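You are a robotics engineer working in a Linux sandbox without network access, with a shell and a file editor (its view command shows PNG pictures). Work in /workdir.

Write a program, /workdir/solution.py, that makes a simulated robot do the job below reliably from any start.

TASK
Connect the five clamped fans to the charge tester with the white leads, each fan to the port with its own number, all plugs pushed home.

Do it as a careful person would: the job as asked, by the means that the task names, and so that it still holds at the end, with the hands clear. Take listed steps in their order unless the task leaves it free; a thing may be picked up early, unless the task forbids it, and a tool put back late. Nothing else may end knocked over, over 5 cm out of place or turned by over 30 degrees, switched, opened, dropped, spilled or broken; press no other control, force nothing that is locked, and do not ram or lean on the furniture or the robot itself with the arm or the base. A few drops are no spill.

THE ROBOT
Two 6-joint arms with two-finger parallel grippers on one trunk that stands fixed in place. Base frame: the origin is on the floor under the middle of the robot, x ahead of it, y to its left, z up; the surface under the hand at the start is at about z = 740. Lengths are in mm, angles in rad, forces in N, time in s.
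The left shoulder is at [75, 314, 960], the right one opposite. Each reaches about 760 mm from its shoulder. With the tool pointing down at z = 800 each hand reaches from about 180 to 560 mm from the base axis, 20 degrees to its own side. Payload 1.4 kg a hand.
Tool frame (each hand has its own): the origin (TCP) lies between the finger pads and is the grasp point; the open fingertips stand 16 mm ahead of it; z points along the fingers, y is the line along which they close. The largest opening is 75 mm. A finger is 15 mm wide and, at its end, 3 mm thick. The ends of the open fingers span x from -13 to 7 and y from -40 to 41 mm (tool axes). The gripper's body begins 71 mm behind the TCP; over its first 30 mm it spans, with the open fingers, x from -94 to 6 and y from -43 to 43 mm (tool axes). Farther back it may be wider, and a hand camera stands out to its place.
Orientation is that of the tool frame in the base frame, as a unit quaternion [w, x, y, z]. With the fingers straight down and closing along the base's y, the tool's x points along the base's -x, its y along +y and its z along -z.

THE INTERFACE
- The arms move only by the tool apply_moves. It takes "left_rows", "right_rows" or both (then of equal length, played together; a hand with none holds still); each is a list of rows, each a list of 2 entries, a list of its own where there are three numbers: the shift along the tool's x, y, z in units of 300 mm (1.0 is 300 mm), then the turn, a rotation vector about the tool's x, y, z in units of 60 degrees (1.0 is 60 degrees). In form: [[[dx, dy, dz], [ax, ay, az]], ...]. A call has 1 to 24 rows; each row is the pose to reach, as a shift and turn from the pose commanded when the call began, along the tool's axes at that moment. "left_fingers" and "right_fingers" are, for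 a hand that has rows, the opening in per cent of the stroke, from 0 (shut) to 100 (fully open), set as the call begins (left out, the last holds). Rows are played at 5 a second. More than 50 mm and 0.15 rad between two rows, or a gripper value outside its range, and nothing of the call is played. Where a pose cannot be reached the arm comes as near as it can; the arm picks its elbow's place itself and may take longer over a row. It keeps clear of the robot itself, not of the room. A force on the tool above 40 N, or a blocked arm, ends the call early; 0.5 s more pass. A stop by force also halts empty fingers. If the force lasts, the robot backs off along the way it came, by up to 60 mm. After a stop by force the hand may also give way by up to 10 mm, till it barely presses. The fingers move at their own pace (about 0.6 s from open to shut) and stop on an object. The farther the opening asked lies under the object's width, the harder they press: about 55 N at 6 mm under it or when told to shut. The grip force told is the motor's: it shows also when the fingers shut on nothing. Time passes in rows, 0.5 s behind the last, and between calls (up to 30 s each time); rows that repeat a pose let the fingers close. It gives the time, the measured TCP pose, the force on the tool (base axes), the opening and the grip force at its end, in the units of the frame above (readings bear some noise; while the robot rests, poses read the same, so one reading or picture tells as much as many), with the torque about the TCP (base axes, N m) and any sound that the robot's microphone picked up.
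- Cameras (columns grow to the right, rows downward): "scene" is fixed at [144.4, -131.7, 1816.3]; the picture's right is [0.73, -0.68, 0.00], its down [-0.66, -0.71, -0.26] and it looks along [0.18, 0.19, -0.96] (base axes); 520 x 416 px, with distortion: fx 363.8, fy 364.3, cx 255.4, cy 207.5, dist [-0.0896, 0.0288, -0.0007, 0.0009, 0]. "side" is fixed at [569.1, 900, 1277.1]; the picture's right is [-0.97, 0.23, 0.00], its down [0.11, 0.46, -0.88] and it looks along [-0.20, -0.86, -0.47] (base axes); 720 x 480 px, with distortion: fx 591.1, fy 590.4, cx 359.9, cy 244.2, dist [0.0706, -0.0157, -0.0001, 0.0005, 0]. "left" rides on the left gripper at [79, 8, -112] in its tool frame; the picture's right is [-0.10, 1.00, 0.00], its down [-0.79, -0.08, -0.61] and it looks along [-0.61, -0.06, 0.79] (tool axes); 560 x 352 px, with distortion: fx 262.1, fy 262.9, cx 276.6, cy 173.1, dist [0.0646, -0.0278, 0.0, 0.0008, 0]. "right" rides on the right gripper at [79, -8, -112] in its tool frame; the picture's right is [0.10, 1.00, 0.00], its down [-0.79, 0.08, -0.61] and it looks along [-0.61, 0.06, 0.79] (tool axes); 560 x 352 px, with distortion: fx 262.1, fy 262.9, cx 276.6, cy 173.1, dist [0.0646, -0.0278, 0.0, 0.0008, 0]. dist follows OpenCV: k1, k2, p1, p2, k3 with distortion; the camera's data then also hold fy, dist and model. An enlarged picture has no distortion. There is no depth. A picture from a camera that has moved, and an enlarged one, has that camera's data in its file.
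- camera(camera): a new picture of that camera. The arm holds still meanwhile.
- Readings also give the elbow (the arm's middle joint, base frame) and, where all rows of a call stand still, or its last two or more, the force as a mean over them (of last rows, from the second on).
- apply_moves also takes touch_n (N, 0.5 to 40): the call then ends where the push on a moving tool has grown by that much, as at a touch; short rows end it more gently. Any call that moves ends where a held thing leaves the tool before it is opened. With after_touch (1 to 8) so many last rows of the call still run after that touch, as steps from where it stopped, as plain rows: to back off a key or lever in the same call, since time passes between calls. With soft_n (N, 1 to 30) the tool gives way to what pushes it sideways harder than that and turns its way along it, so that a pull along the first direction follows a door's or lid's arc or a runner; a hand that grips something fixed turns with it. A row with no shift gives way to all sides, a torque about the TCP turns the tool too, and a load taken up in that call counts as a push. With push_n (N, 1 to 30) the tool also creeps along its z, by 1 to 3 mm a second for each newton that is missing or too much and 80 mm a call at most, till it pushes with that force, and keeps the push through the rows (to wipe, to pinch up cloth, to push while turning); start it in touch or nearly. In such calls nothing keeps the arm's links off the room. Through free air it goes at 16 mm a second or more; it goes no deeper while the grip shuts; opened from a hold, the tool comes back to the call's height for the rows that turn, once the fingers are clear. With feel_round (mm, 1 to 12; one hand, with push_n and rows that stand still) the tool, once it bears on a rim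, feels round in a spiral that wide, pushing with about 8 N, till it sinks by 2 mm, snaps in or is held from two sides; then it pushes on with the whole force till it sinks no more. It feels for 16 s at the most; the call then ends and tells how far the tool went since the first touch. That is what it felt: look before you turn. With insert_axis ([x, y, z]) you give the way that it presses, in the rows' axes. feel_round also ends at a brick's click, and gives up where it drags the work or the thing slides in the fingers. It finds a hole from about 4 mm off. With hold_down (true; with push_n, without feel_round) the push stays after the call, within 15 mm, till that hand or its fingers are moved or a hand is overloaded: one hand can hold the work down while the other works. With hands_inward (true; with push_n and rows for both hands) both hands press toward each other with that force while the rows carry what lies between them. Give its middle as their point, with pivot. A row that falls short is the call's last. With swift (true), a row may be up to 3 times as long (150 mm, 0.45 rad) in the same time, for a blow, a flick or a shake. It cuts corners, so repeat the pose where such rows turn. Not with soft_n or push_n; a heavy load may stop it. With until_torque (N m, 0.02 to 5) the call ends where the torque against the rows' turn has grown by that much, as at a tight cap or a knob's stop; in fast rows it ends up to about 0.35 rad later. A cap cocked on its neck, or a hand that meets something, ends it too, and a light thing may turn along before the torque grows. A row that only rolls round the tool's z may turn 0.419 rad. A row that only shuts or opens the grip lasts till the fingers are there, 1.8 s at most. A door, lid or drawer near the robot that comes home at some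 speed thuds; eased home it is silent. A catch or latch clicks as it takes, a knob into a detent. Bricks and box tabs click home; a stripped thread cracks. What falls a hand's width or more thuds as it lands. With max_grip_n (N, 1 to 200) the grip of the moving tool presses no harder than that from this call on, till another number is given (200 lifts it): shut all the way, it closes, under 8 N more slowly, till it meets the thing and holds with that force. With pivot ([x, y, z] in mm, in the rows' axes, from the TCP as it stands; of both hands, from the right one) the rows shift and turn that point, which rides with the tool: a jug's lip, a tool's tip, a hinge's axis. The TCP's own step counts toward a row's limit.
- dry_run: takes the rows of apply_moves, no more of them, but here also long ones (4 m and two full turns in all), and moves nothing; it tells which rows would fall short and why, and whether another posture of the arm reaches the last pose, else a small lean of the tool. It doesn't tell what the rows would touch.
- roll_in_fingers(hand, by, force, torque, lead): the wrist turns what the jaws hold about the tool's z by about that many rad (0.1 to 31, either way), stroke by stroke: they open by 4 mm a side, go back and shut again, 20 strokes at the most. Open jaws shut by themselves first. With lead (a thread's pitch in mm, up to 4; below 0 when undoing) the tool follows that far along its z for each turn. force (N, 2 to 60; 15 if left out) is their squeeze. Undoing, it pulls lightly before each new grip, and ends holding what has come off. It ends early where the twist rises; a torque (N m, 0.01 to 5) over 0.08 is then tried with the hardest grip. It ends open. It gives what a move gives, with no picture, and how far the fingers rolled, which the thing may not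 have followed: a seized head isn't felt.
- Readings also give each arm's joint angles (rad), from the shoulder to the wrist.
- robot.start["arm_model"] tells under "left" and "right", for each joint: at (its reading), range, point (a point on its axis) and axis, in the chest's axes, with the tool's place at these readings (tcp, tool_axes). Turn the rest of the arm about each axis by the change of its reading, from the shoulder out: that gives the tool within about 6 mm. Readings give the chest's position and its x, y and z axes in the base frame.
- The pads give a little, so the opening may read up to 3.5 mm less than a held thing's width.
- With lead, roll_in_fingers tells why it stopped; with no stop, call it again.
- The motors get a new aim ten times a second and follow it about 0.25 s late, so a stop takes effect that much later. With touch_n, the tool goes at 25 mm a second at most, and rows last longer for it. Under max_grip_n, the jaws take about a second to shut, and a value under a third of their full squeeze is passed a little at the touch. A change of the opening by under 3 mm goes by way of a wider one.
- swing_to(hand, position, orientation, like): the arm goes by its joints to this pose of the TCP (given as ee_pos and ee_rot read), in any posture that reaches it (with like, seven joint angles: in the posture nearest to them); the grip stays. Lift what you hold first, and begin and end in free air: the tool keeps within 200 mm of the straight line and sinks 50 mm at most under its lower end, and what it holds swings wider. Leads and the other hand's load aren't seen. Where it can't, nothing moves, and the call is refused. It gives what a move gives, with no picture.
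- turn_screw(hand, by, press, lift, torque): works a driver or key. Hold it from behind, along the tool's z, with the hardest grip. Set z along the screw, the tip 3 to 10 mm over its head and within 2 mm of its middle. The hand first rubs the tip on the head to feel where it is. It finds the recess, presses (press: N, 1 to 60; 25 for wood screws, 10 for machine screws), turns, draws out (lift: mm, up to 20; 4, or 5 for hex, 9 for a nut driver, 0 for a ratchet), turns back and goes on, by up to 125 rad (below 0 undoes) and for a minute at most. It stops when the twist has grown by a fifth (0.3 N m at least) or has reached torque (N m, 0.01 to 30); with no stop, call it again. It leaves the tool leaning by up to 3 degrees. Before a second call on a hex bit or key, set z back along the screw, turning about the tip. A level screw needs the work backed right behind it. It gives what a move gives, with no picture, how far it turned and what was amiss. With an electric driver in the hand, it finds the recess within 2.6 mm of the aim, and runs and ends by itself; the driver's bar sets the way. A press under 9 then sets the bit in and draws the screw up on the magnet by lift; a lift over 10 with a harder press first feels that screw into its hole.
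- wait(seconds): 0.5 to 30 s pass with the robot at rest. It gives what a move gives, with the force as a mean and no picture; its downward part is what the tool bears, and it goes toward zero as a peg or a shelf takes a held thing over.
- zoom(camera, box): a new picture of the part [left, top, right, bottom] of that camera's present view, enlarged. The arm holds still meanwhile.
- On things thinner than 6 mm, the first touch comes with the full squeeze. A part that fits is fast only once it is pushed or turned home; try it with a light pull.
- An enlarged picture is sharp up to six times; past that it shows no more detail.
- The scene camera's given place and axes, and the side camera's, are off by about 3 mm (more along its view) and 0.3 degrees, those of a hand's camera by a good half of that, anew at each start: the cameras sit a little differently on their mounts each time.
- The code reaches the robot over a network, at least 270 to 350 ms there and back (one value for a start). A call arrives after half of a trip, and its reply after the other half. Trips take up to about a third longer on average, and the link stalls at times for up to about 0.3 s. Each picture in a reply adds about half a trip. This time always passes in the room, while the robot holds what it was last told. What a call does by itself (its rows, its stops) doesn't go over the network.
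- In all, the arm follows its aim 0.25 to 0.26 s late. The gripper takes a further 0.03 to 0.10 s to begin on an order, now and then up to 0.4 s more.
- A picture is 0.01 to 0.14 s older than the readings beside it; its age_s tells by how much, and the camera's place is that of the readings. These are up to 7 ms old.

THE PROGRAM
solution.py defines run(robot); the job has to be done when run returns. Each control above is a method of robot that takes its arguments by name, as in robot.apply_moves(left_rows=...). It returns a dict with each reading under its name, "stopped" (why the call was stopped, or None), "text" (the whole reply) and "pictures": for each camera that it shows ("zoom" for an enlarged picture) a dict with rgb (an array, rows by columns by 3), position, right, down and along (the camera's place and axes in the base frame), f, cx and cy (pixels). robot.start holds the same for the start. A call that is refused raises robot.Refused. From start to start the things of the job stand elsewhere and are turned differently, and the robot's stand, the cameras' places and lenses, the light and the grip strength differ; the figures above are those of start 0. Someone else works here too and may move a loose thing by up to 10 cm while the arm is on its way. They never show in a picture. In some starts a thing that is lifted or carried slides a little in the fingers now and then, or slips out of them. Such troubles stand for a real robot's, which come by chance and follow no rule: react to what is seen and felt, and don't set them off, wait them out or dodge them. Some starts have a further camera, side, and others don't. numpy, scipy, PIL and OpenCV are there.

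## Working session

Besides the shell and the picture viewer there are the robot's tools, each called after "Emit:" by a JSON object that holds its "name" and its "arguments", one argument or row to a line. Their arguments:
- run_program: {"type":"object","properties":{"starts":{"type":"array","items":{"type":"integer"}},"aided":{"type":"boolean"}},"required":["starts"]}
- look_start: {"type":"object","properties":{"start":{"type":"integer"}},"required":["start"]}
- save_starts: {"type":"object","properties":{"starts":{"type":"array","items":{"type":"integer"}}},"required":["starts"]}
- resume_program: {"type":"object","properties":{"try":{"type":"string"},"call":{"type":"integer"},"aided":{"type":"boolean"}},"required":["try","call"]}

Start 0 reads:
clock: 0.0
left_ee_pos: [227.4, 501.3, 961.1]
left_ee_rot: [-0.004, -0.005, 1.0, 0.002]
left_ft_force: [0.1, 0.8, 0.3]
left_wrist_torque: [-0.01, -0.02, -0.02]
left_width: 74.9
left_finger_force: 0.1
left_joint angles: [-0.757, 0.082, 0.0, 1.815, 1.248, 1.58, -0.747]
left_elbow: [90.2, 329.1, 1223.1]
right_ee_pos: [290.3, -422.5, 961.1]
right_ee_rot: [-0.01, 0.005, 1.0, -0.001]
right_ft_force: [-0.1, 0.6, 0.1]
right_wrist_torque: [0.01, 0.0, 0.0]
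right_width: 74.9
right_finger_force: 0.0
right_joint angles: [-0.415, 0.126, 0.0, 1.77, 1.264, 1.58, -0.407]
right_elbow: [108.9, -321.0, 1221.9]
chest position: [0.1, -0.0, 960.2]
chest axes: [[1.0, 0.0, 0.0], [0.0, 1.0, 0.0], [0.0, 0.0, 1.0]]
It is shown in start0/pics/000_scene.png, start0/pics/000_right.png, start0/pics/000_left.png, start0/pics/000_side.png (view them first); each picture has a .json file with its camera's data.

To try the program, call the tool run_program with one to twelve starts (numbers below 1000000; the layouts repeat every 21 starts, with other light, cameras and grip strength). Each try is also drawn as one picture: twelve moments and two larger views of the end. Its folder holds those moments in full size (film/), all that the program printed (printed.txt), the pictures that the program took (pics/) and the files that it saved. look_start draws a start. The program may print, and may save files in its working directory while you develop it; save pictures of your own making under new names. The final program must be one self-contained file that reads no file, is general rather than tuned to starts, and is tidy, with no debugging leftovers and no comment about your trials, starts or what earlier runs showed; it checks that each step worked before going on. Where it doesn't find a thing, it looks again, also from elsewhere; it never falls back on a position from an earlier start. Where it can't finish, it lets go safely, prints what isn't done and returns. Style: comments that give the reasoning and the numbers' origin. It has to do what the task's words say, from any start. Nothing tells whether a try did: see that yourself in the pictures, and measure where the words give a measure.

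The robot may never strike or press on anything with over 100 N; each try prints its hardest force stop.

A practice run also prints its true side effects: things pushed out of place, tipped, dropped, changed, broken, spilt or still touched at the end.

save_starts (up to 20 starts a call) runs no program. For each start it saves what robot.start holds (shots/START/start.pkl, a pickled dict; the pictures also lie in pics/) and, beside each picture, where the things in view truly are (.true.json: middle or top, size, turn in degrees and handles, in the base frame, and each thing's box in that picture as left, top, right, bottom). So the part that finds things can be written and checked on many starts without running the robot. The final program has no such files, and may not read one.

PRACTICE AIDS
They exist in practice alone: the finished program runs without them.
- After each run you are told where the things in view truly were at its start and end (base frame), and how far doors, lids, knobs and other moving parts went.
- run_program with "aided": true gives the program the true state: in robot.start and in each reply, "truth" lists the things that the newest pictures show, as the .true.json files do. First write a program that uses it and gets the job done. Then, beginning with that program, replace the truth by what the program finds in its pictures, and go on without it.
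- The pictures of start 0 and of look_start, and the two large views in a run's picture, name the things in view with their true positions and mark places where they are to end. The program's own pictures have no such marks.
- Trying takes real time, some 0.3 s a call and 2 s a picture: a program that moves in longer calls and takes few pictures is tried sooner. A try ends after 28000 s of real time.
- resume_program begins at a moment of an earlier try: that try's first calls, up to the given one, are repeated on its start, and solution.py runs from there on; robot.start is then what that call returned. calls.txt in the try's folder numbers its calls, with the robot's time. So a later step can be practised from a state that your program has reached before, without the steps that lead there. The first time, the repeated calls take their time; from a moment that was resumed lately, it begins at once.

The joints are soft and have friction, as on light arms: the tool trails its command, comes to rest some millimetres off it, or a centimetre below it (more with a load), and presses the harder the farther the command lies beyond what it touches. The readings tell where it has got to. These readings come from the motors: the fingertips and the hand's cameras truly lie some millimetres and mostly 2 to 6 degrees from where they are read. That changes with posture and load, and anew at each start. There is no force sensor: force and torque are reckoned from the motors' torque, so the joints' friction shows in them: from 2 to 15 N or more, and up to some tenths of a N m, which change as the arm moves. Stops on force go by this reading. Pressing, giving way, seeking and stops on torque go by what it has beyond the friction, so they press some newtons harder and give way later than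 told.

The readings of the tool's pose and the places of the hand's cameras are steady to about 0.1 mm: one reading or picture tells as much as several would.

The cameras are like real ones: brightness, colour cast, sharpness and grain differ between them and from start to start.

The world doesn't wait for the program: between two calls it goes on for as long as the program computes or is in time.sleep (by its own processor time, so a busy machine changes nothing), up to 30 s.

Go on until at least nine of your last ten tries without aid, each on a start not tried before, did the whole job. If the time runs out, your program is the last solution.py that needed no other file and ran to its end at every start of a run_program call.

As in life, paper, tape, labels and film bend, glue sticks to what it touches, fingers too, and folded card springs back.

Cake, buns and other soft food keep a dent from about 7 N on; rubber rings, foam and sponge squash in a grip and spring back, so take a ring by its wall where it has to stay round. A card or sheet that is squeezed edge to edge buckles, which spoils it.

```bash
cd /workdir; ls -laR . | head -50; for f in start0/pics/*.json; do echo $f; cat $f; echo; done; nproc; free -g
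```

```text
.:
total 16
drwxr-xr-x  4 agent agent 4096 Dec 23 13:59 .
drwxr-xr-x 22 root  root  4096 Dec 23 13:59 ..
drwxr-xr-x  2 agent agent 4096 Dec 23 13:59 pics
drwxr-xr-x  3 agent agent 4096 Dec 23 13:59 start0

./pics:
total 8
drwxr-xr-x 2 agent agent 4096 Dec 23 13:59 .
drwxr-xr-x 4 agent agent 4096 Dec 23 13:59 ..

./start0:
total 12
drwxr-xr-x 3 agent agent 4096 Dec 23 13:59 .
drwxr-xr-x 4 agent agent 4096 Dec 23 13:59 ..
drwxr-xr-x 2 agent agent 4096 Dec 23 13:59 pics

./start0/pics:
total 1368
drwxr-xr-x 2 agent agent   4096 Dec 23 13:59 .
drwxr-xr-x 3 agent agent   4096 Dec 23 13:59 ..
-rw-r--r-- 1 agent agent    270 Jan  1  1970 000_left.json
-rw-r--r-- 1 agent agent 262360 Jan  1  1970 000_left.png
-rw-r--r-- 1 agent agent    272 Jan  1  1970 000_right.json
-rw-r--r-- 1 agent agent 238781 Jan  1  1970 000_right.png
-rw-r--r-- 1 agent agent    276 Jan  1  1970 000_scene.json
-rw-r--r-- 1 agent agent 359502 Jan  1  1970 000_scene.png
-rw-r--r-- 1 agent agent    273 Jan  1  1970 000_side.json
-rw-r--r-- 1 agent agent 506519 Jan  1  1970 000_side.png
start0/pics/000_left.json
{"position": [148.3, 508.8, 1073.7], "right": [0.0873, 0.9962, 0.0036], "down": [0.7927, -0.0717, 0.6055], "along": [0.6034, -0.05, -0.7958], "f": 262.1, "cx": 276.6, "cy": 173.1, "fy": 262.9, "dist": [0.0646, -0.0278, 0.0, 0.0008, 0], "model": "radial", "age_s": 0.086}
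start0/pics/000_right.json
{"position": [214.2, -429.6, 1075.1], "right": [-0.0879, 0.9961, 0.0014], "down": [0.7992, 0.0697, 0.5971], "along": [0.5947, 0.0537, -0.8021], "f": 262.1, "cx": 276.6, "cy": 173.1, "fy": 262.9, "dist": [0.0646, -0.0278, 0.0, 0.0008, 0], "model": "radial", "age_s": 0.093}
start0/pics/000_scene.json
{"position": [144.4, -131.7, 1816.3], "right": [0.7325, -0.6807, 0.0], "down": [-0.6568, -0.7068, -0.2627], "along": [0.1788, 0.1925, -0.9649], "f": 363.8, "cx": 255.4, "cy": 207.5, "fy": 364.3, "dist": [-0.0896, 0.0288, -0.0007, 0.0009, 0], "model": "radial", "age_s": 0.069}
start0/pics/000_side.json
{"position": [569.1, 900.0, 1277.1], "right": [-0.9742, 0.2258, 0.0], "down": [0.107, 0.4617, -0.8805], "along": [-0.1988, -0.8578, -0.474], "f": 591.1, "cx": 359.9, "cy": 244.2, "fy": 590.4, "dist": [0.0706, -0.0157, -0.0001, 0.0005, 0], "model": "radial", "age_s": 0.089}
2
               total        used        free      shared  buff/cache   available
Mem:               3           0           3           0           0           3
Swap:              0           0           0
```

View /workdir/start0/pics/000_scene.png

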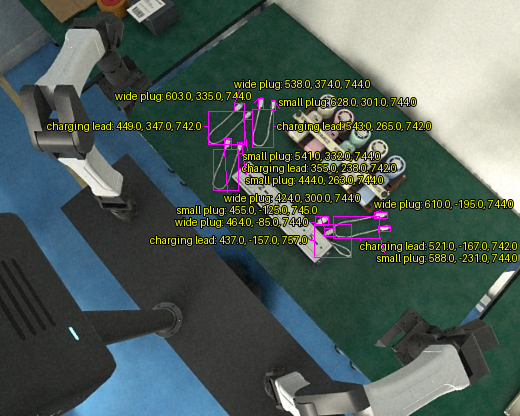

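View /workdir/start0/pics/000_right.png

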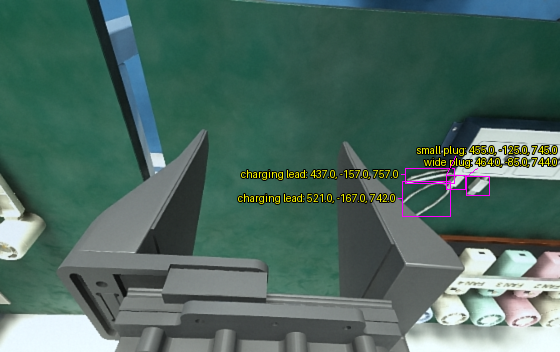

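View /workdir/start0/pics/000_left.png

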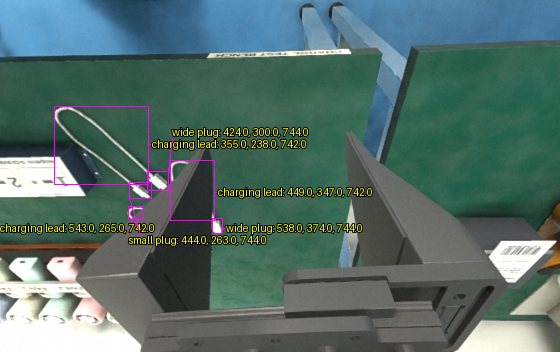

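View /workdir/start0/pics/000_side.png

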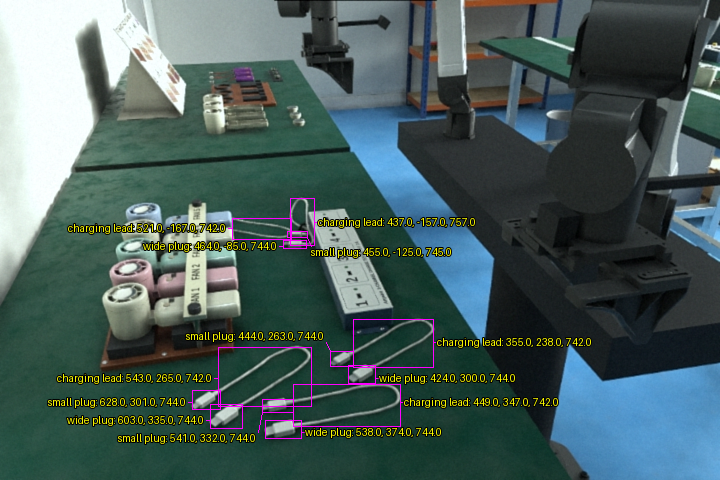

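Emit:
{"name": "save_starts", "arguments": {
  "starts": [0,1,2,3,4,5,6,7,8,9,10,11,12,13,14,15,16,17,18,19]
}}

```text
shots/0: start.pkl, pics/000_scene.true.json, pics/000_right.true.json, pics/000_left.true.json, pics/000_side.true.json
shots/1: start.pkl, pics/000_scene.true.json, pics/000_right.true.json, pics/000_left.true.json, pics/000_side.true.json
shots/2: start.pkl, pics/000_scene.true.json, pics/000_right.true.json, pics/000_left.true.json, pics/000_side.true.json
shots/3: start.pkl, pics/000_scene.true.json, pics/000_right.true.json, pics/000_left.true.json, pics/000_side.true.json
shots/4: start.pkl, pics/000_scene.true.json, pics/000_right.true.json, pics/000_left.true.json, pics/000_side.true.json
shots/5: start.pkl, pics/000_scene.true.json, pics/000_right.true.json, pics/000_left.true.json, pics/000_side.true.json
shots/6: start.pkl, pics/000_scene.true.json, pics/000_right.true.json, pics/000_left.true.json, pics/000_side.true.json
shots/7: start.pkl, pics/000_scene.true.json, pics/000_right.true.json, pics/000_left.true.json, pics/000_side.true.json
shots/8: start.pkl, pics/000_scene.true.json, pics/000_right.true.json, pics/000_left.true.json, pics/000_side.true.json
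shots/9: start.pkl, pics/000_scene.true.json, pics/000_right.true.json, pics/000_left.true.json, pics/000_side.true.json
shots/10: start.pkl, pics/000_scene.true.json, pics/000_right.true.json, pics/000_left.true.json, pics/000_side.true.json
shots/11: start.pkl, pics/000_scene.true.json, pics/000_right.true.json, pics/000_left.true.json, pics/000_side.true.json
shots/12: start.pkl, pics/000_scene.true.json, pics/000_right.true.json, pics/000_left.true.json, pics/000_side.true.json
shots/13: start.pkl, pics/000_scene.true.json, pics/000_right.true.json, pics/000_left.true.json, pics/000_side.true.json
shots/14: start.pkl, pics/000_scene.true.json, pics/000_right.true.json, pics/000_left.true.json, pics/000_side.true.json
shots/15: start.pkl, pics/000_scene.true.json, pics/000_right.true.json, pics/000_left.true.json, pics/000_side.true.json
shots/16: start.pkl, pics/000_scene.true.json, pics/000_right.true.json, pics/000_left.true.json, pics/000_side.true.json
shots/17: start.pkl, pics/000_scene.true.json, pics/000_right.true.json, pics/000_left.true.json, pics/000_side.true.json
shots/18: start.pkl, pics/000_scene.true.json, pics/000_right.true.json, pics/000_left.true.json, pics/000_side.true.json
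shots/19: start.pkl, pics/000_scene.true.json, pics/000_right.true.json, pics/000_left.true.json, pics/000_side.true.json
```

```bash
cd /workdir; ls -R shots | head -40; cat shots/0/pics/*scene*.true.json
```

```text
shots:
0
1
10
11
12
13
14
15
16
17
18
19
2
3
4
5
6
7
8
9

shots/0:
pics
start.pkl

shots/0/pics:
000_left.json
000_left.png
000_left.true.json
000_right.json
000_right.png
000_right.true.json
000_scene.json
000_scene.png
000_scene.true.json
000_side.json
000_side.png
000_side.true.json

{"time_s": 0.0, "things": [{"name": "charging lead", "centre": [543.0, 265.0, 742.0], "corners": [[614.0, 291.0, 744.0], [587.0, 323.0, 744.0], [488.0, 246.0, 742.0], [503.0, 221.0, 742.0]], "top_z": 744.0, "box": [252, 109, 273, 147]}, {"name": "wide plug", "centre": [603.0, 335.0, 744.0], "size": [16.0, 9.0, 42.0], "yaw": -54.0, "tilt": 90, "foot_top_z": [740.0, 749.0], "box": [258, 98, 263, 109]}, {"name": "small plug", "centre": [628.0, 301.0, 744.0], "size": [12.0, 8.0, 38.0], "yaw": -54.0, "tilt": 90, "foot_top_z": [740.0, 748.0], "box": [271, 100, 275, 110]}, {"name": "charging lead", "centre": [449.0, 347.0, 742.0], "corners": [[523.0, 331.0, 744.0], [518.0, 373.0, 744.0], [393.0, 361.0, 742.0], [393.0, 332.0, 742.0]], "top_z": 744.0, "box": [208, 111, 244, 144]}, {"name": "wide plug", "centre": [538.0, 374.0, 744.0], "size": [16.0, 9.0, 42.0], "yaw": -86.0, "tilt": 90, "foot_top_z": [740.0, 749.0], "box": [234, 103, 244, 111]}, {"name": "small plug", "centre": [541.0, 332.0, 744.0], "size": [12.0, 8.0, 38.0], "yaw": -86.0, "tilt": 90, "foot_top_z": [740.0, 748.0], "box": [243, 111, 252, 119]}, {"name": "charging lead", "centre": [355.0, 238.0, 742.0], "corners": [[428.0, 255.0, 744.0], [406.0, 290.0, 744.0], [298.0, 226.0, 742.0], [310.0, 199.0, 742.0]], "top_z":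 744.0, "box": [213, 149, 238, 190]}, {"name": "wide plug", "centre": [424.0, 300.0, 744.0], "size": [16.0, 9.0, 42.0], "yaw": -61.0, "tilt": 90, "foot_top_z": [740.0, 749.0], "box": [224, 138, 231, 149]}, {"name": "small plug", "centre": [444.0, 263.0, 744.0], "size": [12.0, 8.0, 38.0], "yaw": -61.0, "tilt": 90, "foot_top_z": [740.0, 748.0], "box": [237, 142, 242, 153]}, {"name": "charging lead", "centre": [437.0, -157.0, 757.0], "corners": [[454.0, -208.0, 756.0], [444.0, -81.0, 744.0], [430.0, -84.0, 746.0], [436.0, -212.0, 779.0]], "top_z": 783.0, "box": [314, 224, 351, 257]}, {"name": "wide plug", "centre": [464.0, -85.0, 744.0], "size": [16.0, 9.0, 42.0], "yaw": -104.0, "tilt": 90, "foot_top_z": [740.0, 749.0], "box": [315, 216, 328, 225]}, {"name": "small plug", "centre": [455.0, -125.0, 745.0], "size": [12.0, 8.0, 38.0], "yaw": -104.0, "tilt": 91, "foot_top_z": [740.0, 750.0], "box": [324, 228, 335, 236]}, {"name": "charging lead", "centre": [521.0, -167.0, 742.0], "corners": [[592.0, -185.0, 744.0], [482.0, -124.0, 742.0], [465.0, -147.0, 742.0], [573.0, -222.0, 744.0]], "top_z": 744.0, "box": [333, 216, 379, 238]}, {"name": "wide plug", "centre": [610.0, -195.0, 744.0], "size": [16.0, 9.0, 42.0], "yaw": -121.0, "tilt": 90, "foot_top_z": [740.0, 749.0], "box": [374, 212, 387, 218]}, {"name": "small plug", "centre": [588.0, -231.0, 744.0], "size": [12.0, 8.0, 38.0], "yaw": -121.0, "tilt": 90, "foot_top_z": [740.0, 748.0], "box": [378, 226, 390, 231]}]}
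```

```bash
cd /workdir; python3 -c "
import pickle,json,numpy as np
d=pickle.load(open('shots/0/start.pkl','rb'))
for k,v in d.items():
    if k=='pictures':
        for c,p in v.items(): print(c,{a:(b if a!='rgb' else b.shape) for a,b in p.items()})
    else: print(k,v)
names=set()
for s in range(20):
    for c in ['scene','left','right','side']:
        for t in json.load(open(f'shots/{s}/pics/000_{c}.true.json'))['things']: names.add(t['name'])
print(names)
"; python3 -c "
import cv2,scipy,numpy,sys;print(cv2.__version__,scipy.__version__,numpy.__version__,sys.version)"; pip list 2>/dev/null; which gcc g++ cc
```

```text
stopped None
text clock: 0.0
left_ee_pos: [227.4, 501.3, 961.1]
left_ee_rot: [-0.004, -0.005, 1.0, 0.002]
left_ft_force: [0.1, 0.8, 0.3]
left_wrist_torque: [-0.01, -0.02, -0.02]
left_width: 74.9
left_finger_force: 0.1
left_joint angles: [-0.757, 0.082, 0.0, 1.815, 1.248, 1.58, -0.747]
left_elbow: [90.2, 329.1, 1223.1]
right_ee_pos: [290.3, -422.5, 961.1]
right_ee_rot: [-0.01, 0.005, 1.0, -0.001]
right_ft_force: [-0.1, 0.6, 0.1]
right_wrist_torque: [0.01, 0.0, 0.0]
right_width: 74.9
right_finger_force: 0.0
right_joint angles: [-0.415, 0.126, 0.0, 1.77, 1.264, 1.58, -0.407]
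right_elbow: [108.9, -321.0, 1221.9]
chest position: [0.1, -0.0, 960.2]
chest axes: [[1.0, 0.0, 0.0], [0.0, 1.0, 0.0], [0.0, 0.0, 1.0]]
clock 0.0
left_ee_pos [227.4, 501.3, 961.1]
left_ee_rot [-0.004, -0.005, 1.0, 0.002]
left_ft_force [0.1, 0.8, 0.3]
left_wrist_torque [-0.01, -0.02, -0.02]
left_width 74.9
left_finger_force 0.1
left_joint angles [-0.757, 0.082, 0.0, 1.815, 1.248, 1.58, -0.747]
left_elbow [90.2, 329.1, 1223.1]
right_ee_pos [290.3, -422.5, 961.1]
right_ee_rot [-0.01, 0.005, 1.0, -0.001]
right_ft_force [-0.1, 0.6, 0.1]
right_wrist_torque [0.01, 0.0, 0.0]
right_width 74.9
right_finger_force 0.0
right_joint angles [-0.415, 0.126, 0.0, 1.77, 1.264, 1.58, -0.407]
right_elbow [108.9, -321.0, 1221.9]
chest position [0.1, -0.0, 960.2]
chest axes [[1.0, 0.0, 0.0], [0.0, 1.0, 0.0], [0.0, 0.0, 1.0]]
scene {'position': array([ 144.4, -131.7, 1816.3]), 'right': array([ 0.7325, -0.6807,  0.    ]), 'down': array([-0.6568, -0.7068, -0.2627]), 'along': array([ 0.1788,  0.1925, -0.9649]), 'f': 363.8, 'cx': 255.4, 'cy': 207.5, 'fy': 364.3, 'dist': array([-0.0896,  0.0288, -0.0007,  0.0009,  0.    ]), 'model': 'radial', 'age_s': 0.069, 'rgb': (416, 520, 3)}
right {'position': array([ 214.2, -429.6, 1075.1]), 'right': array([-0.0879,  0.9961,  0.0014]), 'down': array([0.7992, 0.0697, 0.5971]), 'along': array([ 0.5947,  0.0537, -0.8021]), 'f': 262.1, 'cx': 276.6, 'cy': 173.1, 'fy': 262.9, 'dist': array([ 0.0646, -0.0278,  0.    ,  0.0008,  0.    ]), 'model': 'radial', 'age_s': 0.093, 'rgb': (352, 560, 3)}
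left {'position': array([ 148.3,  508.8, 1073.7]), 'right': array([0.0873, 0.9962, 0.0036]), 'down': array([ 0.7927, -0.0717,  0.6055]), 'along': array([ 0.6034, -0.05  , -0.7958]), 'f': 262.1, 'cx': 276.6, 'cy': 173.1, 'fy': 262.9, 'dist': array([ 0.0646, -0.0278,  0.    ,  0.0008,  0.    ]), 'model': 'radial', 'age_s': 0.086, 'rgb': (352, 560, 3)}
side {'position': array([ 569.1,  900. , 1277.1]), 'right': array([-0.9742,  0.2258,  0.    ]), 'down': array([ 0.107 ,  0.4617, -0.8805]), 'along': array([-0.1988, -0.8578, -0.474 ]), 'f': 591.1, 'cx': 359.9, 'cy': 244.2, 'fy': 590.4, 'dist': array([ 0.0706, -0.0157, -0.0001,  0.0005,  0.    ]), 'model': 'radial', 'age_s': 0.089, 'rgb': (480, 720, 3)}
arm_model {'left': {'at': [-0.75695, 0.0829, 0.0, 1.81549, 1.24721, 1.57882, -0.74665], 'range': [[-2.58309, 3.01942], [-1.53589, 2.05949], [0.0, 0.0], [0.03491, 3.05433], [-1.53589, 1.53589], [0.03491, 3.10669], [-2.05949, 2.05949]], 'point': [[60.0, 300.0, -40.9], [74.6, 313.7, 0.0], [74.6, 313.7, 0.0], [90.4, 328.7, 263.1], [273.1, 501.3, 241.1], [301.6, 528.2, 166.9], [272.6, 501.2, 131.8]], 'axis': [[0.0, 0.0, -1.0], [-0.6867, 0.7269, 0.0], [0.0, 0.0, 0.0], [-0.6867, 0.7269, 0.0], [-0.6867, 0.7269, 0.0], [0.7269, 0.6867, -0.004], [0.0084, -0.0031, 1.0]], 'slides': [False, False, False, False, False, False, False], 'tcp': [227.5, 501.2, 1.2], 'tool_axes': [[-0.9999, -0.0102, 0.0084], [-0.0102, 0.9999, 0.0032], [-0.0084, 0.0031, -1.0]]}, 'right': {'at': [-0.41609, 0.12601, 0.0, 1.76941, 1.26327, 1.5797, -0.40631], 'range': [[-2.58309, 3.01942], [-1.53589, 2.05949], [0.0, 0.0], [0.03491, 3.05433], [-1.53589, 1.53589], [0.03491, 3.10669], [-2.05949, 2.05949]], 'point': [[60.0, -300.0, -40.9], [78.3, -308.1, 0.0], [78.3, -308.1, 0.0], [108.6, -321.5, 261.9], [338.5, -423.0, 240.7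], [373.5, -438.5, 166.0], [336.7, -422.6, 131.4]], 'axis': [[0.0, 0.0, 1.0], [0.4041, 0.9147, 0.0], [0.0, 0.0, 0.0], [0.4041, 0.9147, 0.0], [0.4041, 0.9147, 0.0], [-0.9146, 0.4041, 0.017], [-0.0191, -0.0013, -0.9998]], 'slides': [False, False, False, False, False, False, False], 'tcp': [290.2, -422.3, 1.2], 'tool_axes': [[-0.9998, 0.0097, 0.0191], [0.0097, 1.0, -0.0014], [-0.0191, -0.0013, -0.9998]]}}
{'small plug', 'wide plug', 'label feeder', 'charging lead'}
4.12.0 1.16.1 2.3.5 3.13.15 (main, Aug  5 2026, 12:25:43) [GCC 15.3.0]which: no gcc in (/usr/local/sbin:/usr/local/bin:/usr/sbin:/usr/bin:/sbin:/bin)
which: no g++ in (/usr/local/sbin:/usr/local/bin:/usr/sbin:/usr/bin:/sbin:/bin)
which: no cc in (/usr/local/sbin:/usr/local/bin:/usr/sbin:/usr/bin:/sbin:/bin)
```

```bash
cd /workdir; mkdir -p v; python3 -c "
import cv2,numpy as np
for k in range(2):
    ims=[cv2.imread(f'shots/{s}/pics/000_scene.png') for s in range(k*10,k*10+10)]
    print([i.shape for i in ims])
    ims=[cv2.resize(i,(520,416)) for i in ims]+[np.zeros((416,520,3),np.uint8)]*2
    cv2.imwrite(f'v/sc{k}.png',np.vstack([np.hstack(ims[i*4:i*4+4]) for i in range(3)]))
"
```

```text
[(416, 520, 3), (416, 520, 3), (416, 520, 3), (416, 520, 3), (416, 520, 3), (416, 520, 3), (416, 520, 3), (416, 520, 3), (416, 520, 3), (416, 520, 3)]
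[(416, 520, 3), (416, 520, 3), (416, 520, 3), (416, 520, 3), (416, 520, 3), (416, 520, 3), (416, 520, 3), (416, 520, 3), (416, 520, 3), (416, 520, 3)]
```

View /workdir/v/sc0.png

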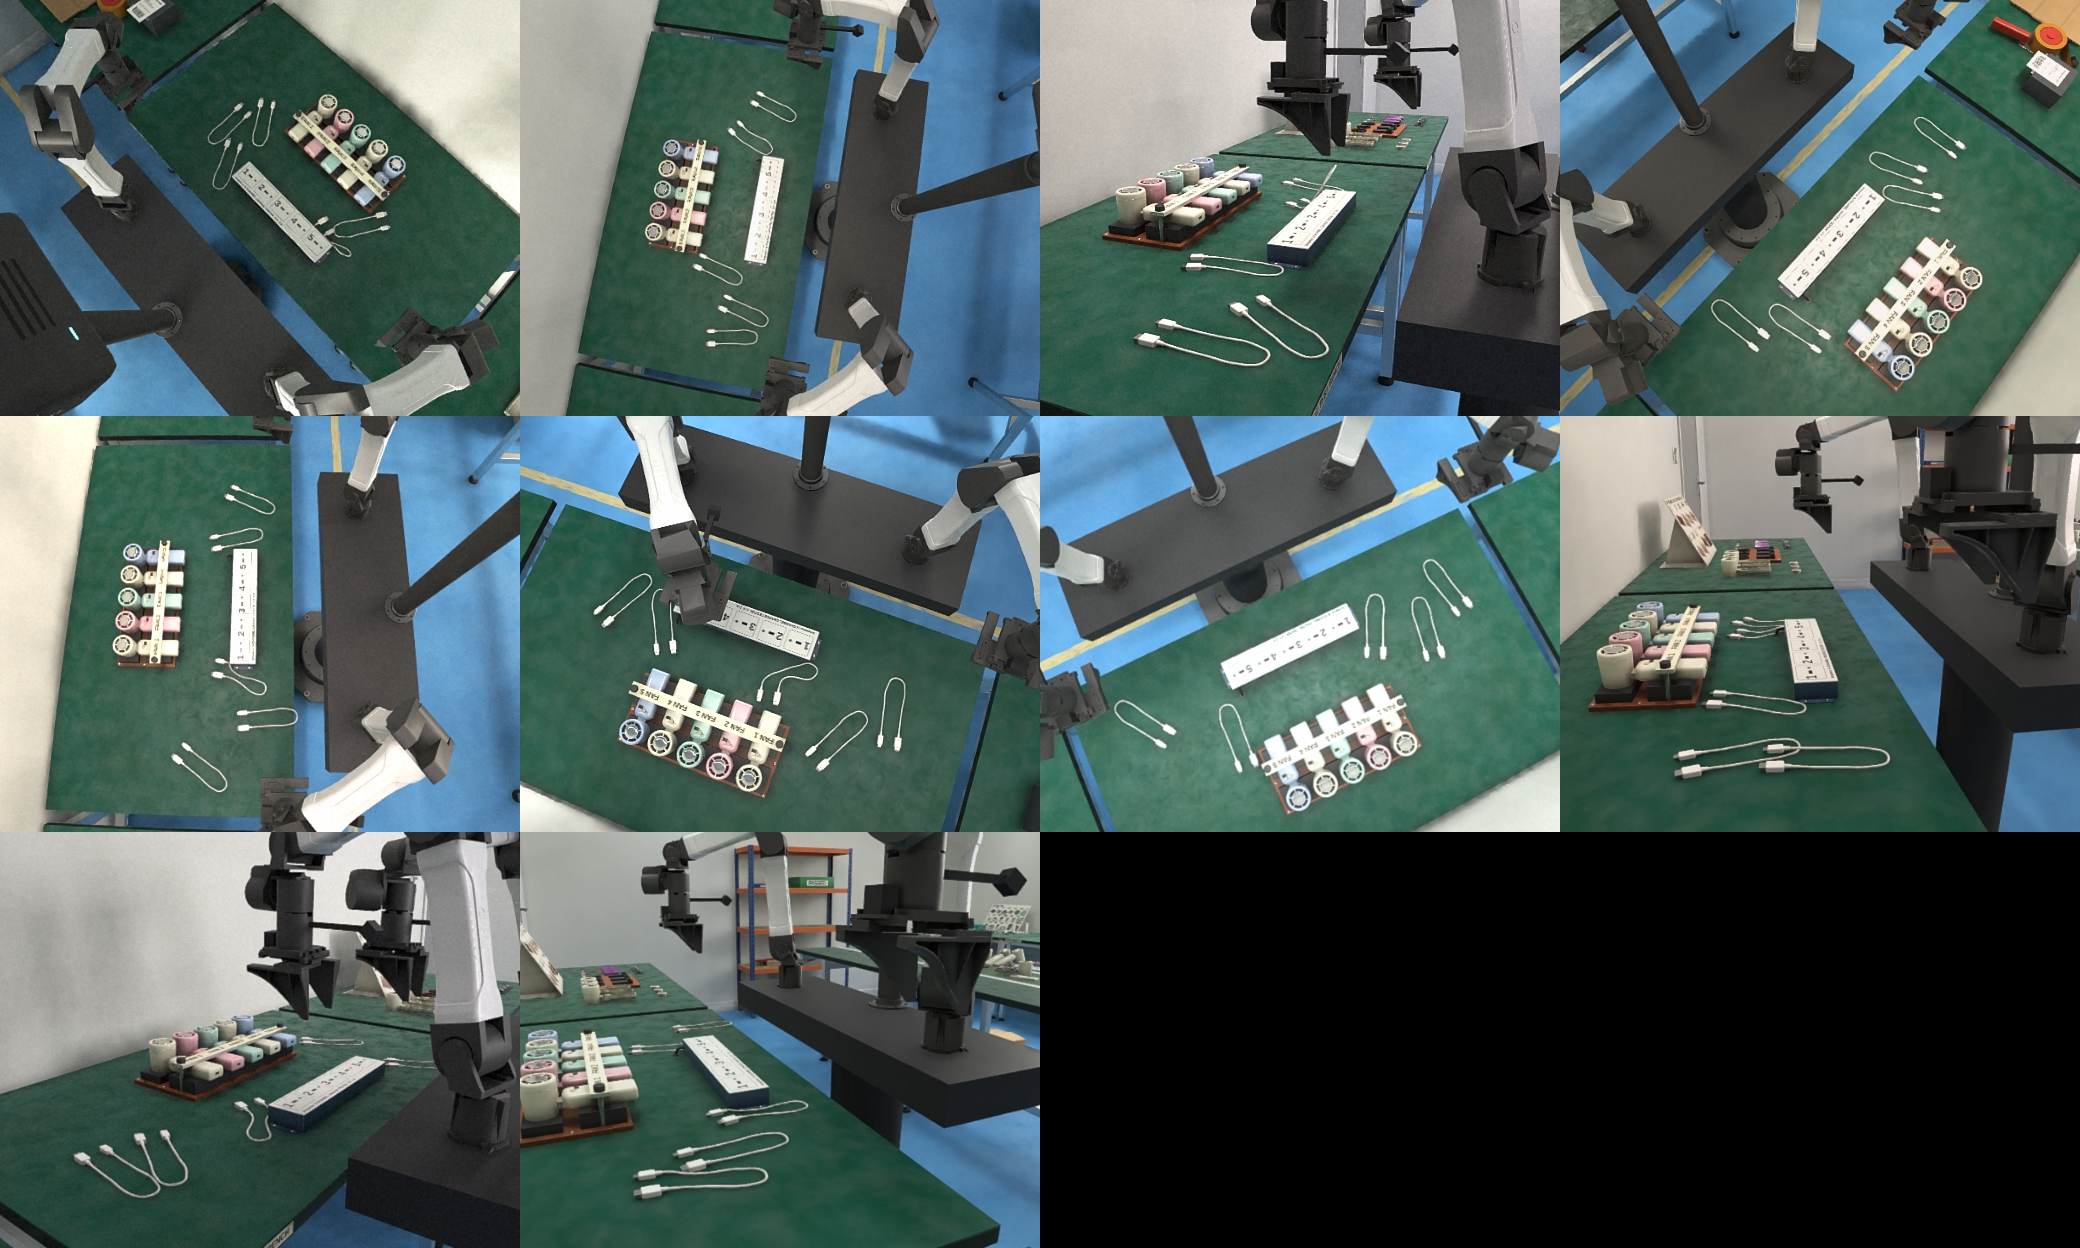

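View /workdir/v/sc1.png

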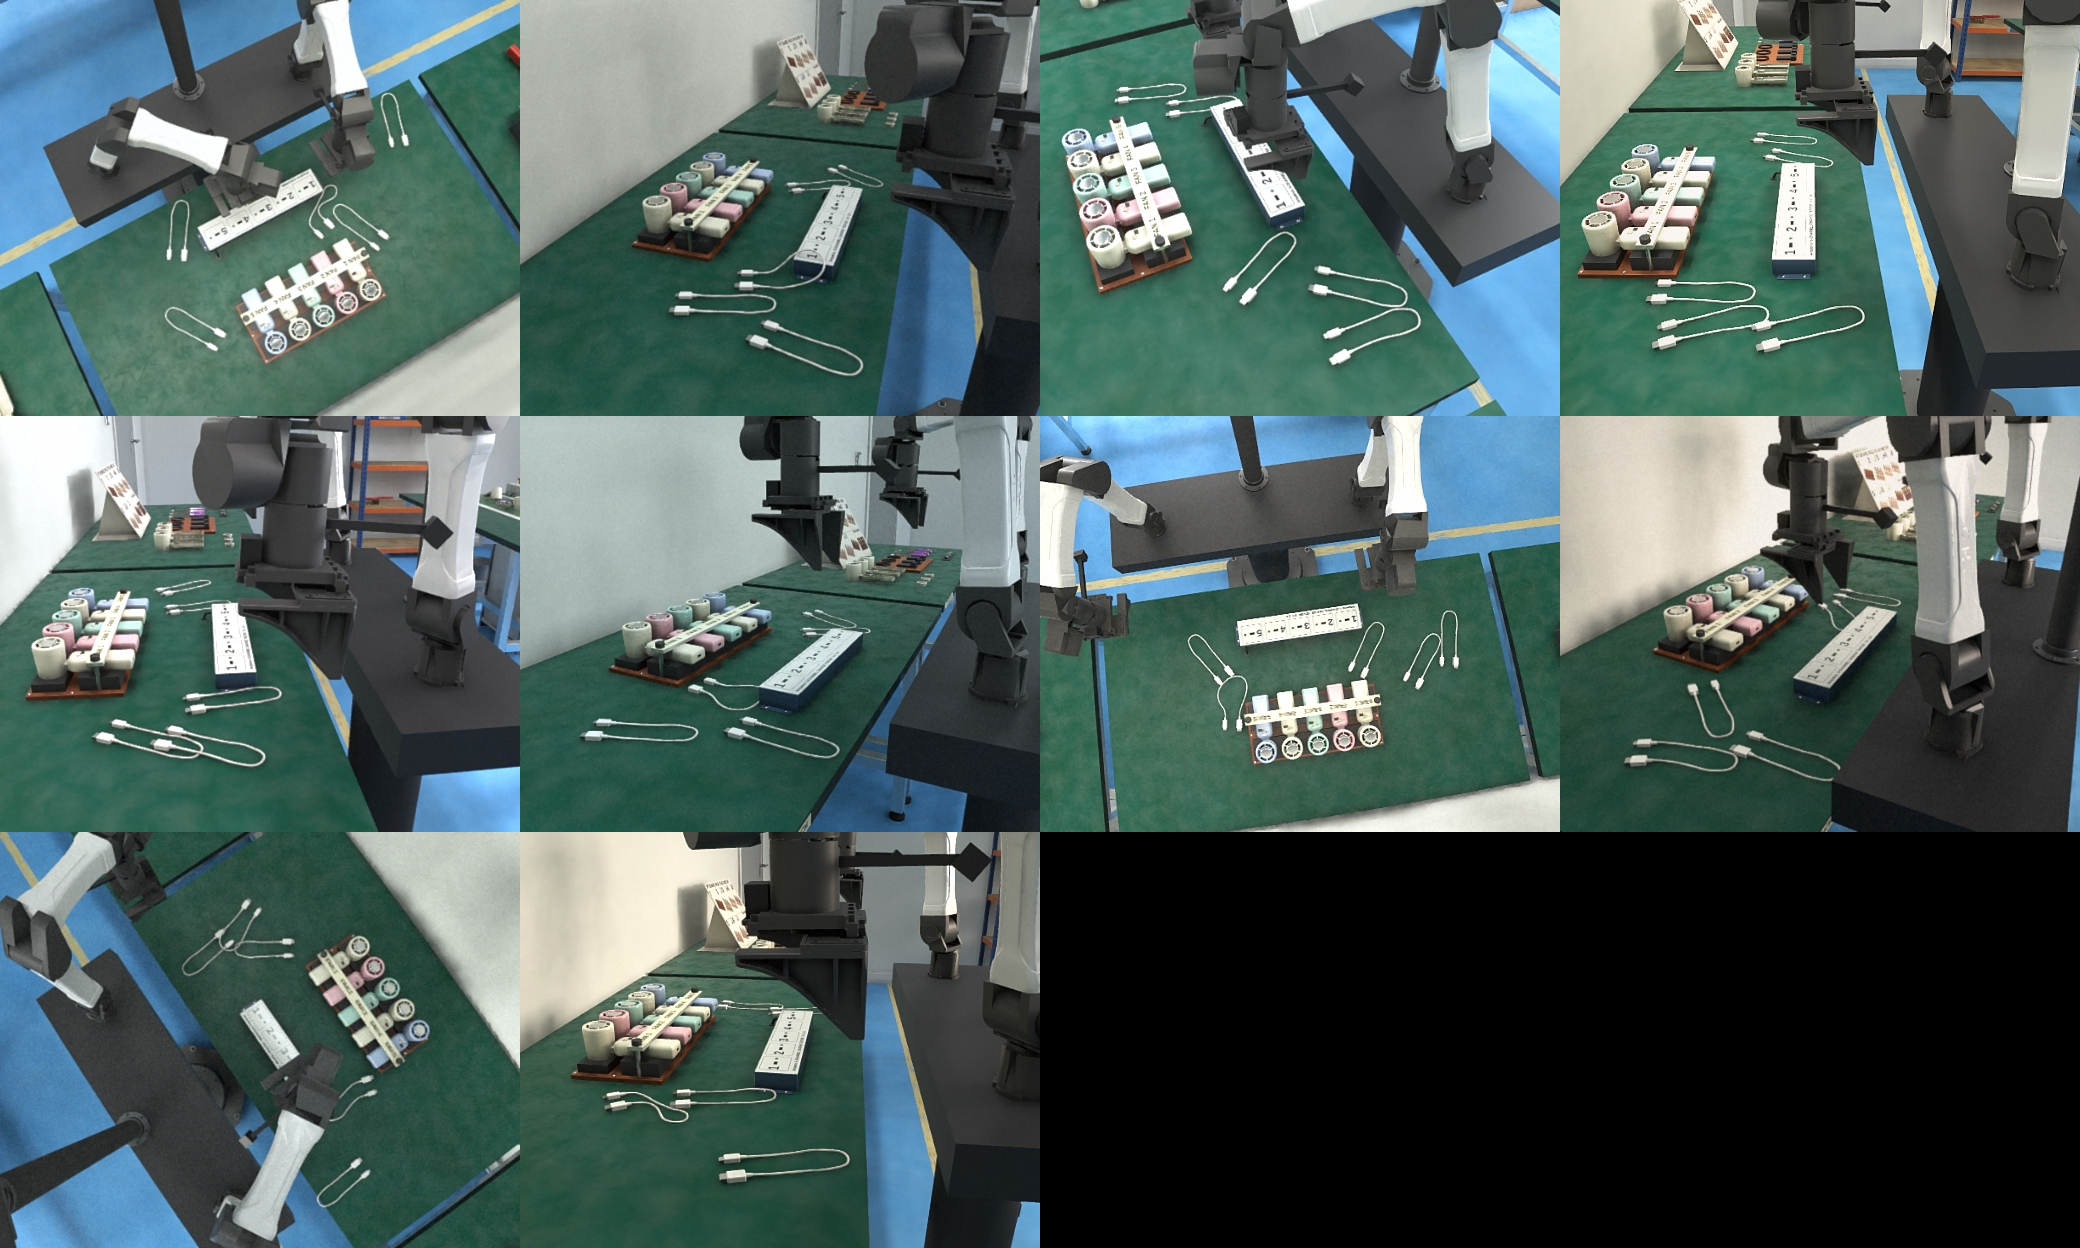

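```bash
cd /workdir; cat > solution.py <<'EOF'
import numpy as np, pickle
from scipy.spatial.transform import Rotation as Rot
def q2R(q): return Rot.from_quat([q[1],q[2],q[3],q[0]]).as_matrix()
def R2q(R):
    q=Rot.from_matrix(R).as_quat(); return [float(q[3]),float(q[0]),float(q[1]),float(q[2])]
DOWN=np.diag([-1.,1,-1])
def run(robot):
    print([a for a in dir(robot)])
    print(robot.start.get('truth'))
    r=robot.zoom(camera='scene',box=[220,150,350,280]); print(r['text']); print({k:v for k,v in r['pictures']['zoom'].items() if k!='rgb'}, r['pictures']['zoom']['rgb'].shape)
    r=robot.zoom(camera='scene',box=[275,85,415,220])
    r=robot.zoom(camera='side',box=[90,190,260,380])
    r=robot.zoom(camera='side',box=[280,190,420,340])
    r=robot.zoom(camera='side',box=[185,370,305,450])
    r=robot.swing_to(hand='left',position=[400,120,900],orientation=R2q(DOWN)); print(r['text'])
    r=robot.camera(camera='left'); print(r['text'])
    r=robot.zoom(camera='left',box=[200,60,360,200]); print({k:v for k,v in r['pictures']['zoom'].items() if k!='rgb'}, r['pictures']['zoom']['rgb'].shape)
    r=robot.apply_moves(left_rows=[[[-0.1*i/3,0,0.05*i],[0,0,0]] for i in range(1,6)]); print(r['text']); print(r['pictures'].keys()); print(r.get('truth'))
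    r=robot.camera(camera='left')
    r=robot.zoom(camera='left',box=[200,130,360,270])
    r=robot.swing_to(hand='left',position=[360,120,830],orientation=R2q(DOWN)); print(r['text'])
    r=robot.camera(camera='left')
    r=robot.zoom(camera='left',box=[200,80,360,220])
    r=robot.camera(camera='side')
    r=robot.zoom(camera='side',box=[250,100,450,300])
EOF
```

```text
(no output)
```

Emit:
{"name": "run_program", "arguments": {
  "starts": [0],
  "aided": true
}}

```text
start 0: the program ran to its end; ended at 12 s after 16 calls; force stops 0; side effects: none; picture: runs/002_start0/film.png
truly, at the start (base frame, mm): charging lead middle [543.0, 265.0, 742.0]; wide plug middle [603.0, 335.0, 744.0], turned -54.0 degrees; small plug middle [628.0, 301.0, 744.0], turned -54.0 degrees; charging lead middle [449.0, 347.0, 742.0]; wide plug middle [538.0, 374.0, 744.0], turned -86.0 degrees; small plug middle [541.0, 332.0, 744.0], turned -86.0 degrees; charging lead middle [355.0, 238.0, 742.0]; wide plug middle [424.0, 300.0, 744.0], turned -61.0 degrees; small plug middle [444.0, 263.0, 744.0], turned -61.0 degrees; charging lead middle [437.0, -157.0, 757.0]; wide plug middle [464.0, -85.0, 744.0], turned -104.0 degrees; small plug middle [455.0, -125.0, 745.0], turned -104.0 degrees; charging lead middle [521.0, -167.0, 742.0]; wide plug middle [610.0, -195.0, 744.0], turned -121.0 degrees; small plug middle [588.0, -231.0, 744.0], turned -121.0 degrees
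truly, at the end (base frame, mm): charging lead middle [543.0, 265.0, 742.0]; wide plug middle [603.0, 335.0, 744.0], turned -54.0 degrees; small plug middle [628.0, 301.0, 744.0], turned -54.0 degrees; charging lead middle [449.0, 347.0, 742.0]; wide plug middle [538.0, 374.0, 744.0], turned -86.0 degrees; small plug middle [541.0, 332.0, 744.0], turned -86.0 degrees; charging lead middle [355.0, 238.0, 742.0]; wide plug middle [424.0, 300.0, 744.0], turned -61.0 degrees; small plug middle [444.0, 263.0, 744.0], turned -61.0 degrees; charging lead middle [437.0, -157.0, 757.0]; wide plug middle [464.0, -85.0, 744.0], turned -104.0 degrees; small plug middle [455.0, -125.0, 745.0], turned -104.0 degrees; charging lead middle [521.0, -167.0, 742.0]; wide plug middle [610.0, -195.0, 744.0], turned -121.0 degrees; small plug middle [588.0, -231.0, 744.0], turned -121.0 degrees
42.0], 'corners': [[523.0, 331.0, 744.0], [518.0, 373.0, 744.0], [393.0, 361.0, 742.0], [393.0, 332.0, 742.0]], 'top_z': 744.0}, {'name': 'wide plug', 'centre': [538.0, 374.0, 744.0], 'size': [16.0, 9.0, 42.0], 'yaw': -86.0, 'tilt': 90, 'foot_top_z': [740.0, 749.0]}, {'name': 'small plug', 'centre': [541.0, 332.0, 744.0], 'size': [12.0, 8.0, 38.0], 'yaw': -86.0, 'tilt': 90, 'foot_top_z': [740.0, 748.0]}, {'name': 'charging lead', 'centre': [355.0, 238.0, 742.0], 'corners': [[428.0, 255.0, 744.0], [406.0, 290.0, 744.0], [298.0, 226.0, 742.0], [310.0, 199.0, 742.0]], 'top_z': 744.0}, {'name': 'wide plug', 'centre': [424.0, 300.0, 744.0], 'size': [16.0, 9.0, 42.0], 'yaw': -61.0, 'tilt': 90, 'foot_top_z': [740.0, 749.0]}, {'name': 'small plug', 'centre': [444.0, 263.0, 744.0], 'size': [12.0, 8.0, 38.0], 'yaw': -61.0, 'tilt': 90, 'foot_top_z': [740.0, 748.0]}, {'name': 'charging lead', 'centre': [437.0,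 -157.0, 757.0], 'corners': [[454.0, -208.0, 756.0], [444.0, -81.0, 744.0], [430.0, -84.0, 746.0], [436.0, -212.0, 779.0]], 'top_z': 783.0}, {'name': 'wide plug', 'centre': [464.0, -85.0, 744.0], 'size': [16.0, 9.0, 42.0], 'yaw': -104.0, 'tilt': 90, 'foot_top_z': [740.0, 749.0]}, {'name': 'small plug', 'centre': [455.0, -125.0, 745.0], 'size': [12.0, 8.0, 38.0], 'yaw': -104.0, 'tilt': 91, 'foot_top_z': [740.0, 750.0]}, {'name': 'charging lead', 'centre': [521.0, -167.0, 742.0], 'corners': [[592.0, -185.0, 744.0], [482.0, -124.0, 742.0], [465.0, -147.0, 742.0], [573.0, -222.0, 744.0]], 'top_z': 744.0}, {'name': 'wide plug', 'centre': [610.0, -195.0, 744.0], 'size': [16.0, 9.0, 42.0], 'yaw': -121.0, 'tilt': 90, 'foot_top_z': [740.0, 749.0]}, {'name': 'small plug', 'centre': [588.0, -231.0, 744.0], 'size': [12.0, 8.0, 38.0], 'yaw': -121.0, 'tilt': 90, 'foot_top_z': [740.0, 748.0]}]
clock: 9.8
left_ee_pos: [354.8, 122.6, 827.7]
left_ee_rot: [-0.019, 0.008, 1.0, 0.006]
left_ft_force: [2.2, -1.4, -0.5]
left_wrist_torque: [-0.02, 0.07, -0.02]
left_width: 74.9
left_finger_force: 0.1
left_joint angles: [0.482, 0.59, 0.0, 1.686, 0.906, 1.566, 0.466]
left_elbow: [207.9, 223.1, 1179.1]
right_ee_pos: [290.2, -422.6, 961.1]
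right_ee_rot: [-0.01, 0.005, 1.0, -0.001]
right_ft_force: [-0.4, 0.8, 0.2]
right_wrist_torque: [0.03, 0.03, 0.0]
right_width: 74.9
right_finger_force: 0.1
right_joint angles: [-0.417, 0.126, 0.0, 1.77, 1.264, 1.58, -0.407]
right_elbow: [108.9, -321.0, 1221.9]
chest position: [0.1, -0.0, 960.2]
chest axes: [[1.0, 0.0, 0.0], [0.0, 1.0, 0.0], [0.0, 0.0, 1.0]]
```

```bash
cd /workdir; ls -R runs/002_start0; cat runs/002_start0/calls.txt; cut -c1-400 runs/002_start0/printed.txt | grep -v right_
```

```text
runs/002_start0:
calls.txt
film
film.png
pics
printed.txt
solution.py

runs/002_start0/film:
00_0s.png
01_0s.png
02_5s.png
03_5s.png
04_5s.png
05_5s.png
06_11s.png
07_11s.png
08_11s.png
09_11s.png
10_12s.png
11_12s.png

runs/002_start0/pics:
000_left.json
000_left.png
000_right.json
000_right.png
000_scene.json
000_scene.png
000_side.json
000_side.png
001_zoom.json
001_zoom.png
002_zoom.json
002_zoom.png
003_zoom.json
003_zoom.png
004_zoom.json
004_zoom.png
005_zoom.json
005_zoom.png
007_left.json
007_left.png
008_zoom.json
008_zoom.png
011_left.json
011_left.png
012_zoom.json
012_zoom.png
014_left.json
014_left.png
015_zoom.json
015_zoom.png
017_side.json
017_side.png
018_zoom.json
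018_zoom.png
1 0.2 s zoom
2 0.8 s zoom
3 1.3 s zoom
4 1.8 s zoom
5 2.4 s zoom
6 4.4 s swing_to
7 4.7 s camera
8 5.3 s zoom
9 7.3 s apply_moves
10 7.7 s camera
11 8.2 s zoom
12 9.8 s swing_to
13 10.2 s camera
14 10.7 s zoom
15 11.2 s camera
16 11.8 s zoom
['Refused', '__class__', '__delattr__', '__dict__', '__dir__', '__doc__', '__eq__', '__firstlineno__', '__format__', '__ge__', '__getattr__', '__getattribute__', '__getstate__', '__gt__', '__hash__', '__init__', '__init_subclass__', '__le__', '__lt__', '__module__', '__ne__', '__new__', '__reduce__', '__reduce_ex__', '__repr__', '__setattr__', '__sizeof__', '__static_attributes__', '__str__', '__s
[{'name': 'charging lead', 'centre': [543.0, 265.0, 742.0], 'corners': [[614.0, 291.0, 744.0], [587.0, 323.0, 744.0], [488.0, 246.0, 742.0], [503.0, 221.0, 742.0]], 'top_z': 744.0}, {'name': 'wide plug', 'centre': [603.0, 335.0, 744.0], 'size': [16.0, 9.0, 42.0], 'yaw': -54.0, 'tilt': 90, 'foot_top_z': [740.0, 749.0]}, {'name': 'small plug', 'centre': [628.0, 301.0, 744.0], 'size': [12.0, 8.0, 38.
3.19 times; it has an f, cx and cy of its own
{'position': array([ 144.4, -131.7, 1816.3]), 'right': array([ 0.7325, -0.6807,  0.    ]), 'down': array([-0.6568, -0.7068, -0.2627]), 'along': array([ 0.1788,  0.1925, -0.9649]), 'f': 1159.8, 'cx': 164.5, 'cy': 184.1, 'age_s': 0.088} (417, 520, 3)
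clock: 4.4
left_ee_pos: [396.6, 118.1, 901.9]
left_ee_rot: [0.002, 0.027, 1.0, -0.004]
left_ft_force: [-2.4, 0.3, -0.9]
left_wrist_torque: [0.0, -0.02, -0.04]
left_width: 74.9
left_finger_force: 0.2
left_joint angles: [0.449, 0.609, 0.0, 1.337, 1.189, 1.564, 0.394]
left_elbow: [213.9, 225.9, 1175.9]
chest position: [0.1, -0.0, 960.2]
chest axes: [[1.0, -0.0001, 0.0], [0.0001, 1.0, 0.0], [0.0, 0.0, 1.0]]
taken
{'position': array([ 317.3,  129.2, 1014. ]), 'right': array([ 0.1149,  0.9933, -0.0077]), 'down': array([ 0.7822, -0.0858,  0.6171]), 'along': array([ 0.6123, -0.0769, -0.7869]), 'f': 663.3, 'cx': 271.6, 'cy': 282.1, 'age_s': 0.064} (350, 560, 3)
clock: 7.3
left_ee_pos: [443.7, 118.8, 829.3]
left_ee_rot: [-0.008, -0.002, 1.0, 0.0]
left_ft_force: [-3.2, 1.3, -0.6]
left_wrist_torque: [-0.01, 0.06, 0.02]
left_width: 74.9
left_finger_force: 0.1
left_joint angles: [0.398, 0.876, 0.0, 1.176, 1.103, 1.566, 0.401]
left_elbow: [265.1, 213.8, 1129.0]
left joints allow a turn about the tool's z of: [2.443, -1.571]
chest position: [0.1, -0.0, 960.2]
chest axes: [[1.0, 0.0, 0.0], [0.0, 1.0, 0.0], [0.0, 0.0, 1.0]]
dict_keys([])
[{'name': 'charging lead', 'centre': [543.0, 265.0, 742.0], 'corners': [[614.0, 291.0, 744.0], [587.0, 323.0, 744.0], [488.0, 246.0, 742.0], [503.0, 221.0, 742.0]], 'top_z': 744.0}, {'name': 'wide plug', 'centre': [603.0, 335.0, 744.0], 'size': [16.0, 9.0, 42.0], 'yaw': -54.0, 'tilt': 90, 'foot_top_z': [740.0, 749.0]}, {'name': 'small plug', 'centre': [628.0, 301.0, 744.0], 'size': [12.0, 8.0, 38.
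clock: 9.8
left_ee_pos: [354.8, 122.6, 827.7]
left_ee_rot: [-0.019, 0.008, 1.0, 0.006]
left_ft_force: [2.2, -1.4, -0.5]
left_wrist_torque: [-0.02, 0.07, -0.02]
left_width: 74.9
left_finger_force: 0.1
left_joint angles: [0.482, 0.59, 0.0, 1.686, 0.906, 1.566, 0.466]
left_elbow: [207.9, 223.1, 1179.1]
chest position: [0.1, -0.0, 960.2]
chest axes: [[1.0, 0.0, 0.0], [0.0, 1.0, 0.0], [0.0, 0.0, 1.0]]
```

```bash
cd /workdir; cat > mont.py <<'EOF'
import sys,cv2,numpy as np,os
def mont(files,out,cols=3,scale=1.0,label=True):
    ims=[cv2.imread(f) if isinstance(f,str) else f for f in files]
    if scale!=1: ims=[cv2.resize(i,None,fx=scale,fy=scale,interpolation=cv2.INTER_AREA if scale<1 else cv2.INTER_CUBIC) for i in ims]
    h=max(i.shape[0] for i in ims); w=max(i.shape[1] for i in ims)
    cols=min(cols,len(ims))
    rows=(len(ims)+cols-1)//cols
    M=np.zeros((rows*h,cols*w,3),np.uint8)
    for k,i in enumerate(ims):
        r,c=divmod(k,cols); M[r*h:r*h+i.shape[0],c*w:c*w+i.shape[1]]=i
        if label and isinstance(files[k],str): cv2.putText(M,os.path.basename(files[k])[:-4],(c*w+3,r*h+14),0,0.45,(0,255,255),1)
    cv2.imwrite(out,M)
if __name__=='__main__':
    mont(sys.argv[4:],sys.argv[1],int(sys.argv[2]),float(sys.argv[3]))
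EOF
python3 mont.py v/a.png 3 1 runs/002_start0/pics/00[1-9]*.png runs/002_start0/pics/01[0-5]*.png runs/002_start0/pics/018*.png
```

```text
(no output)
```

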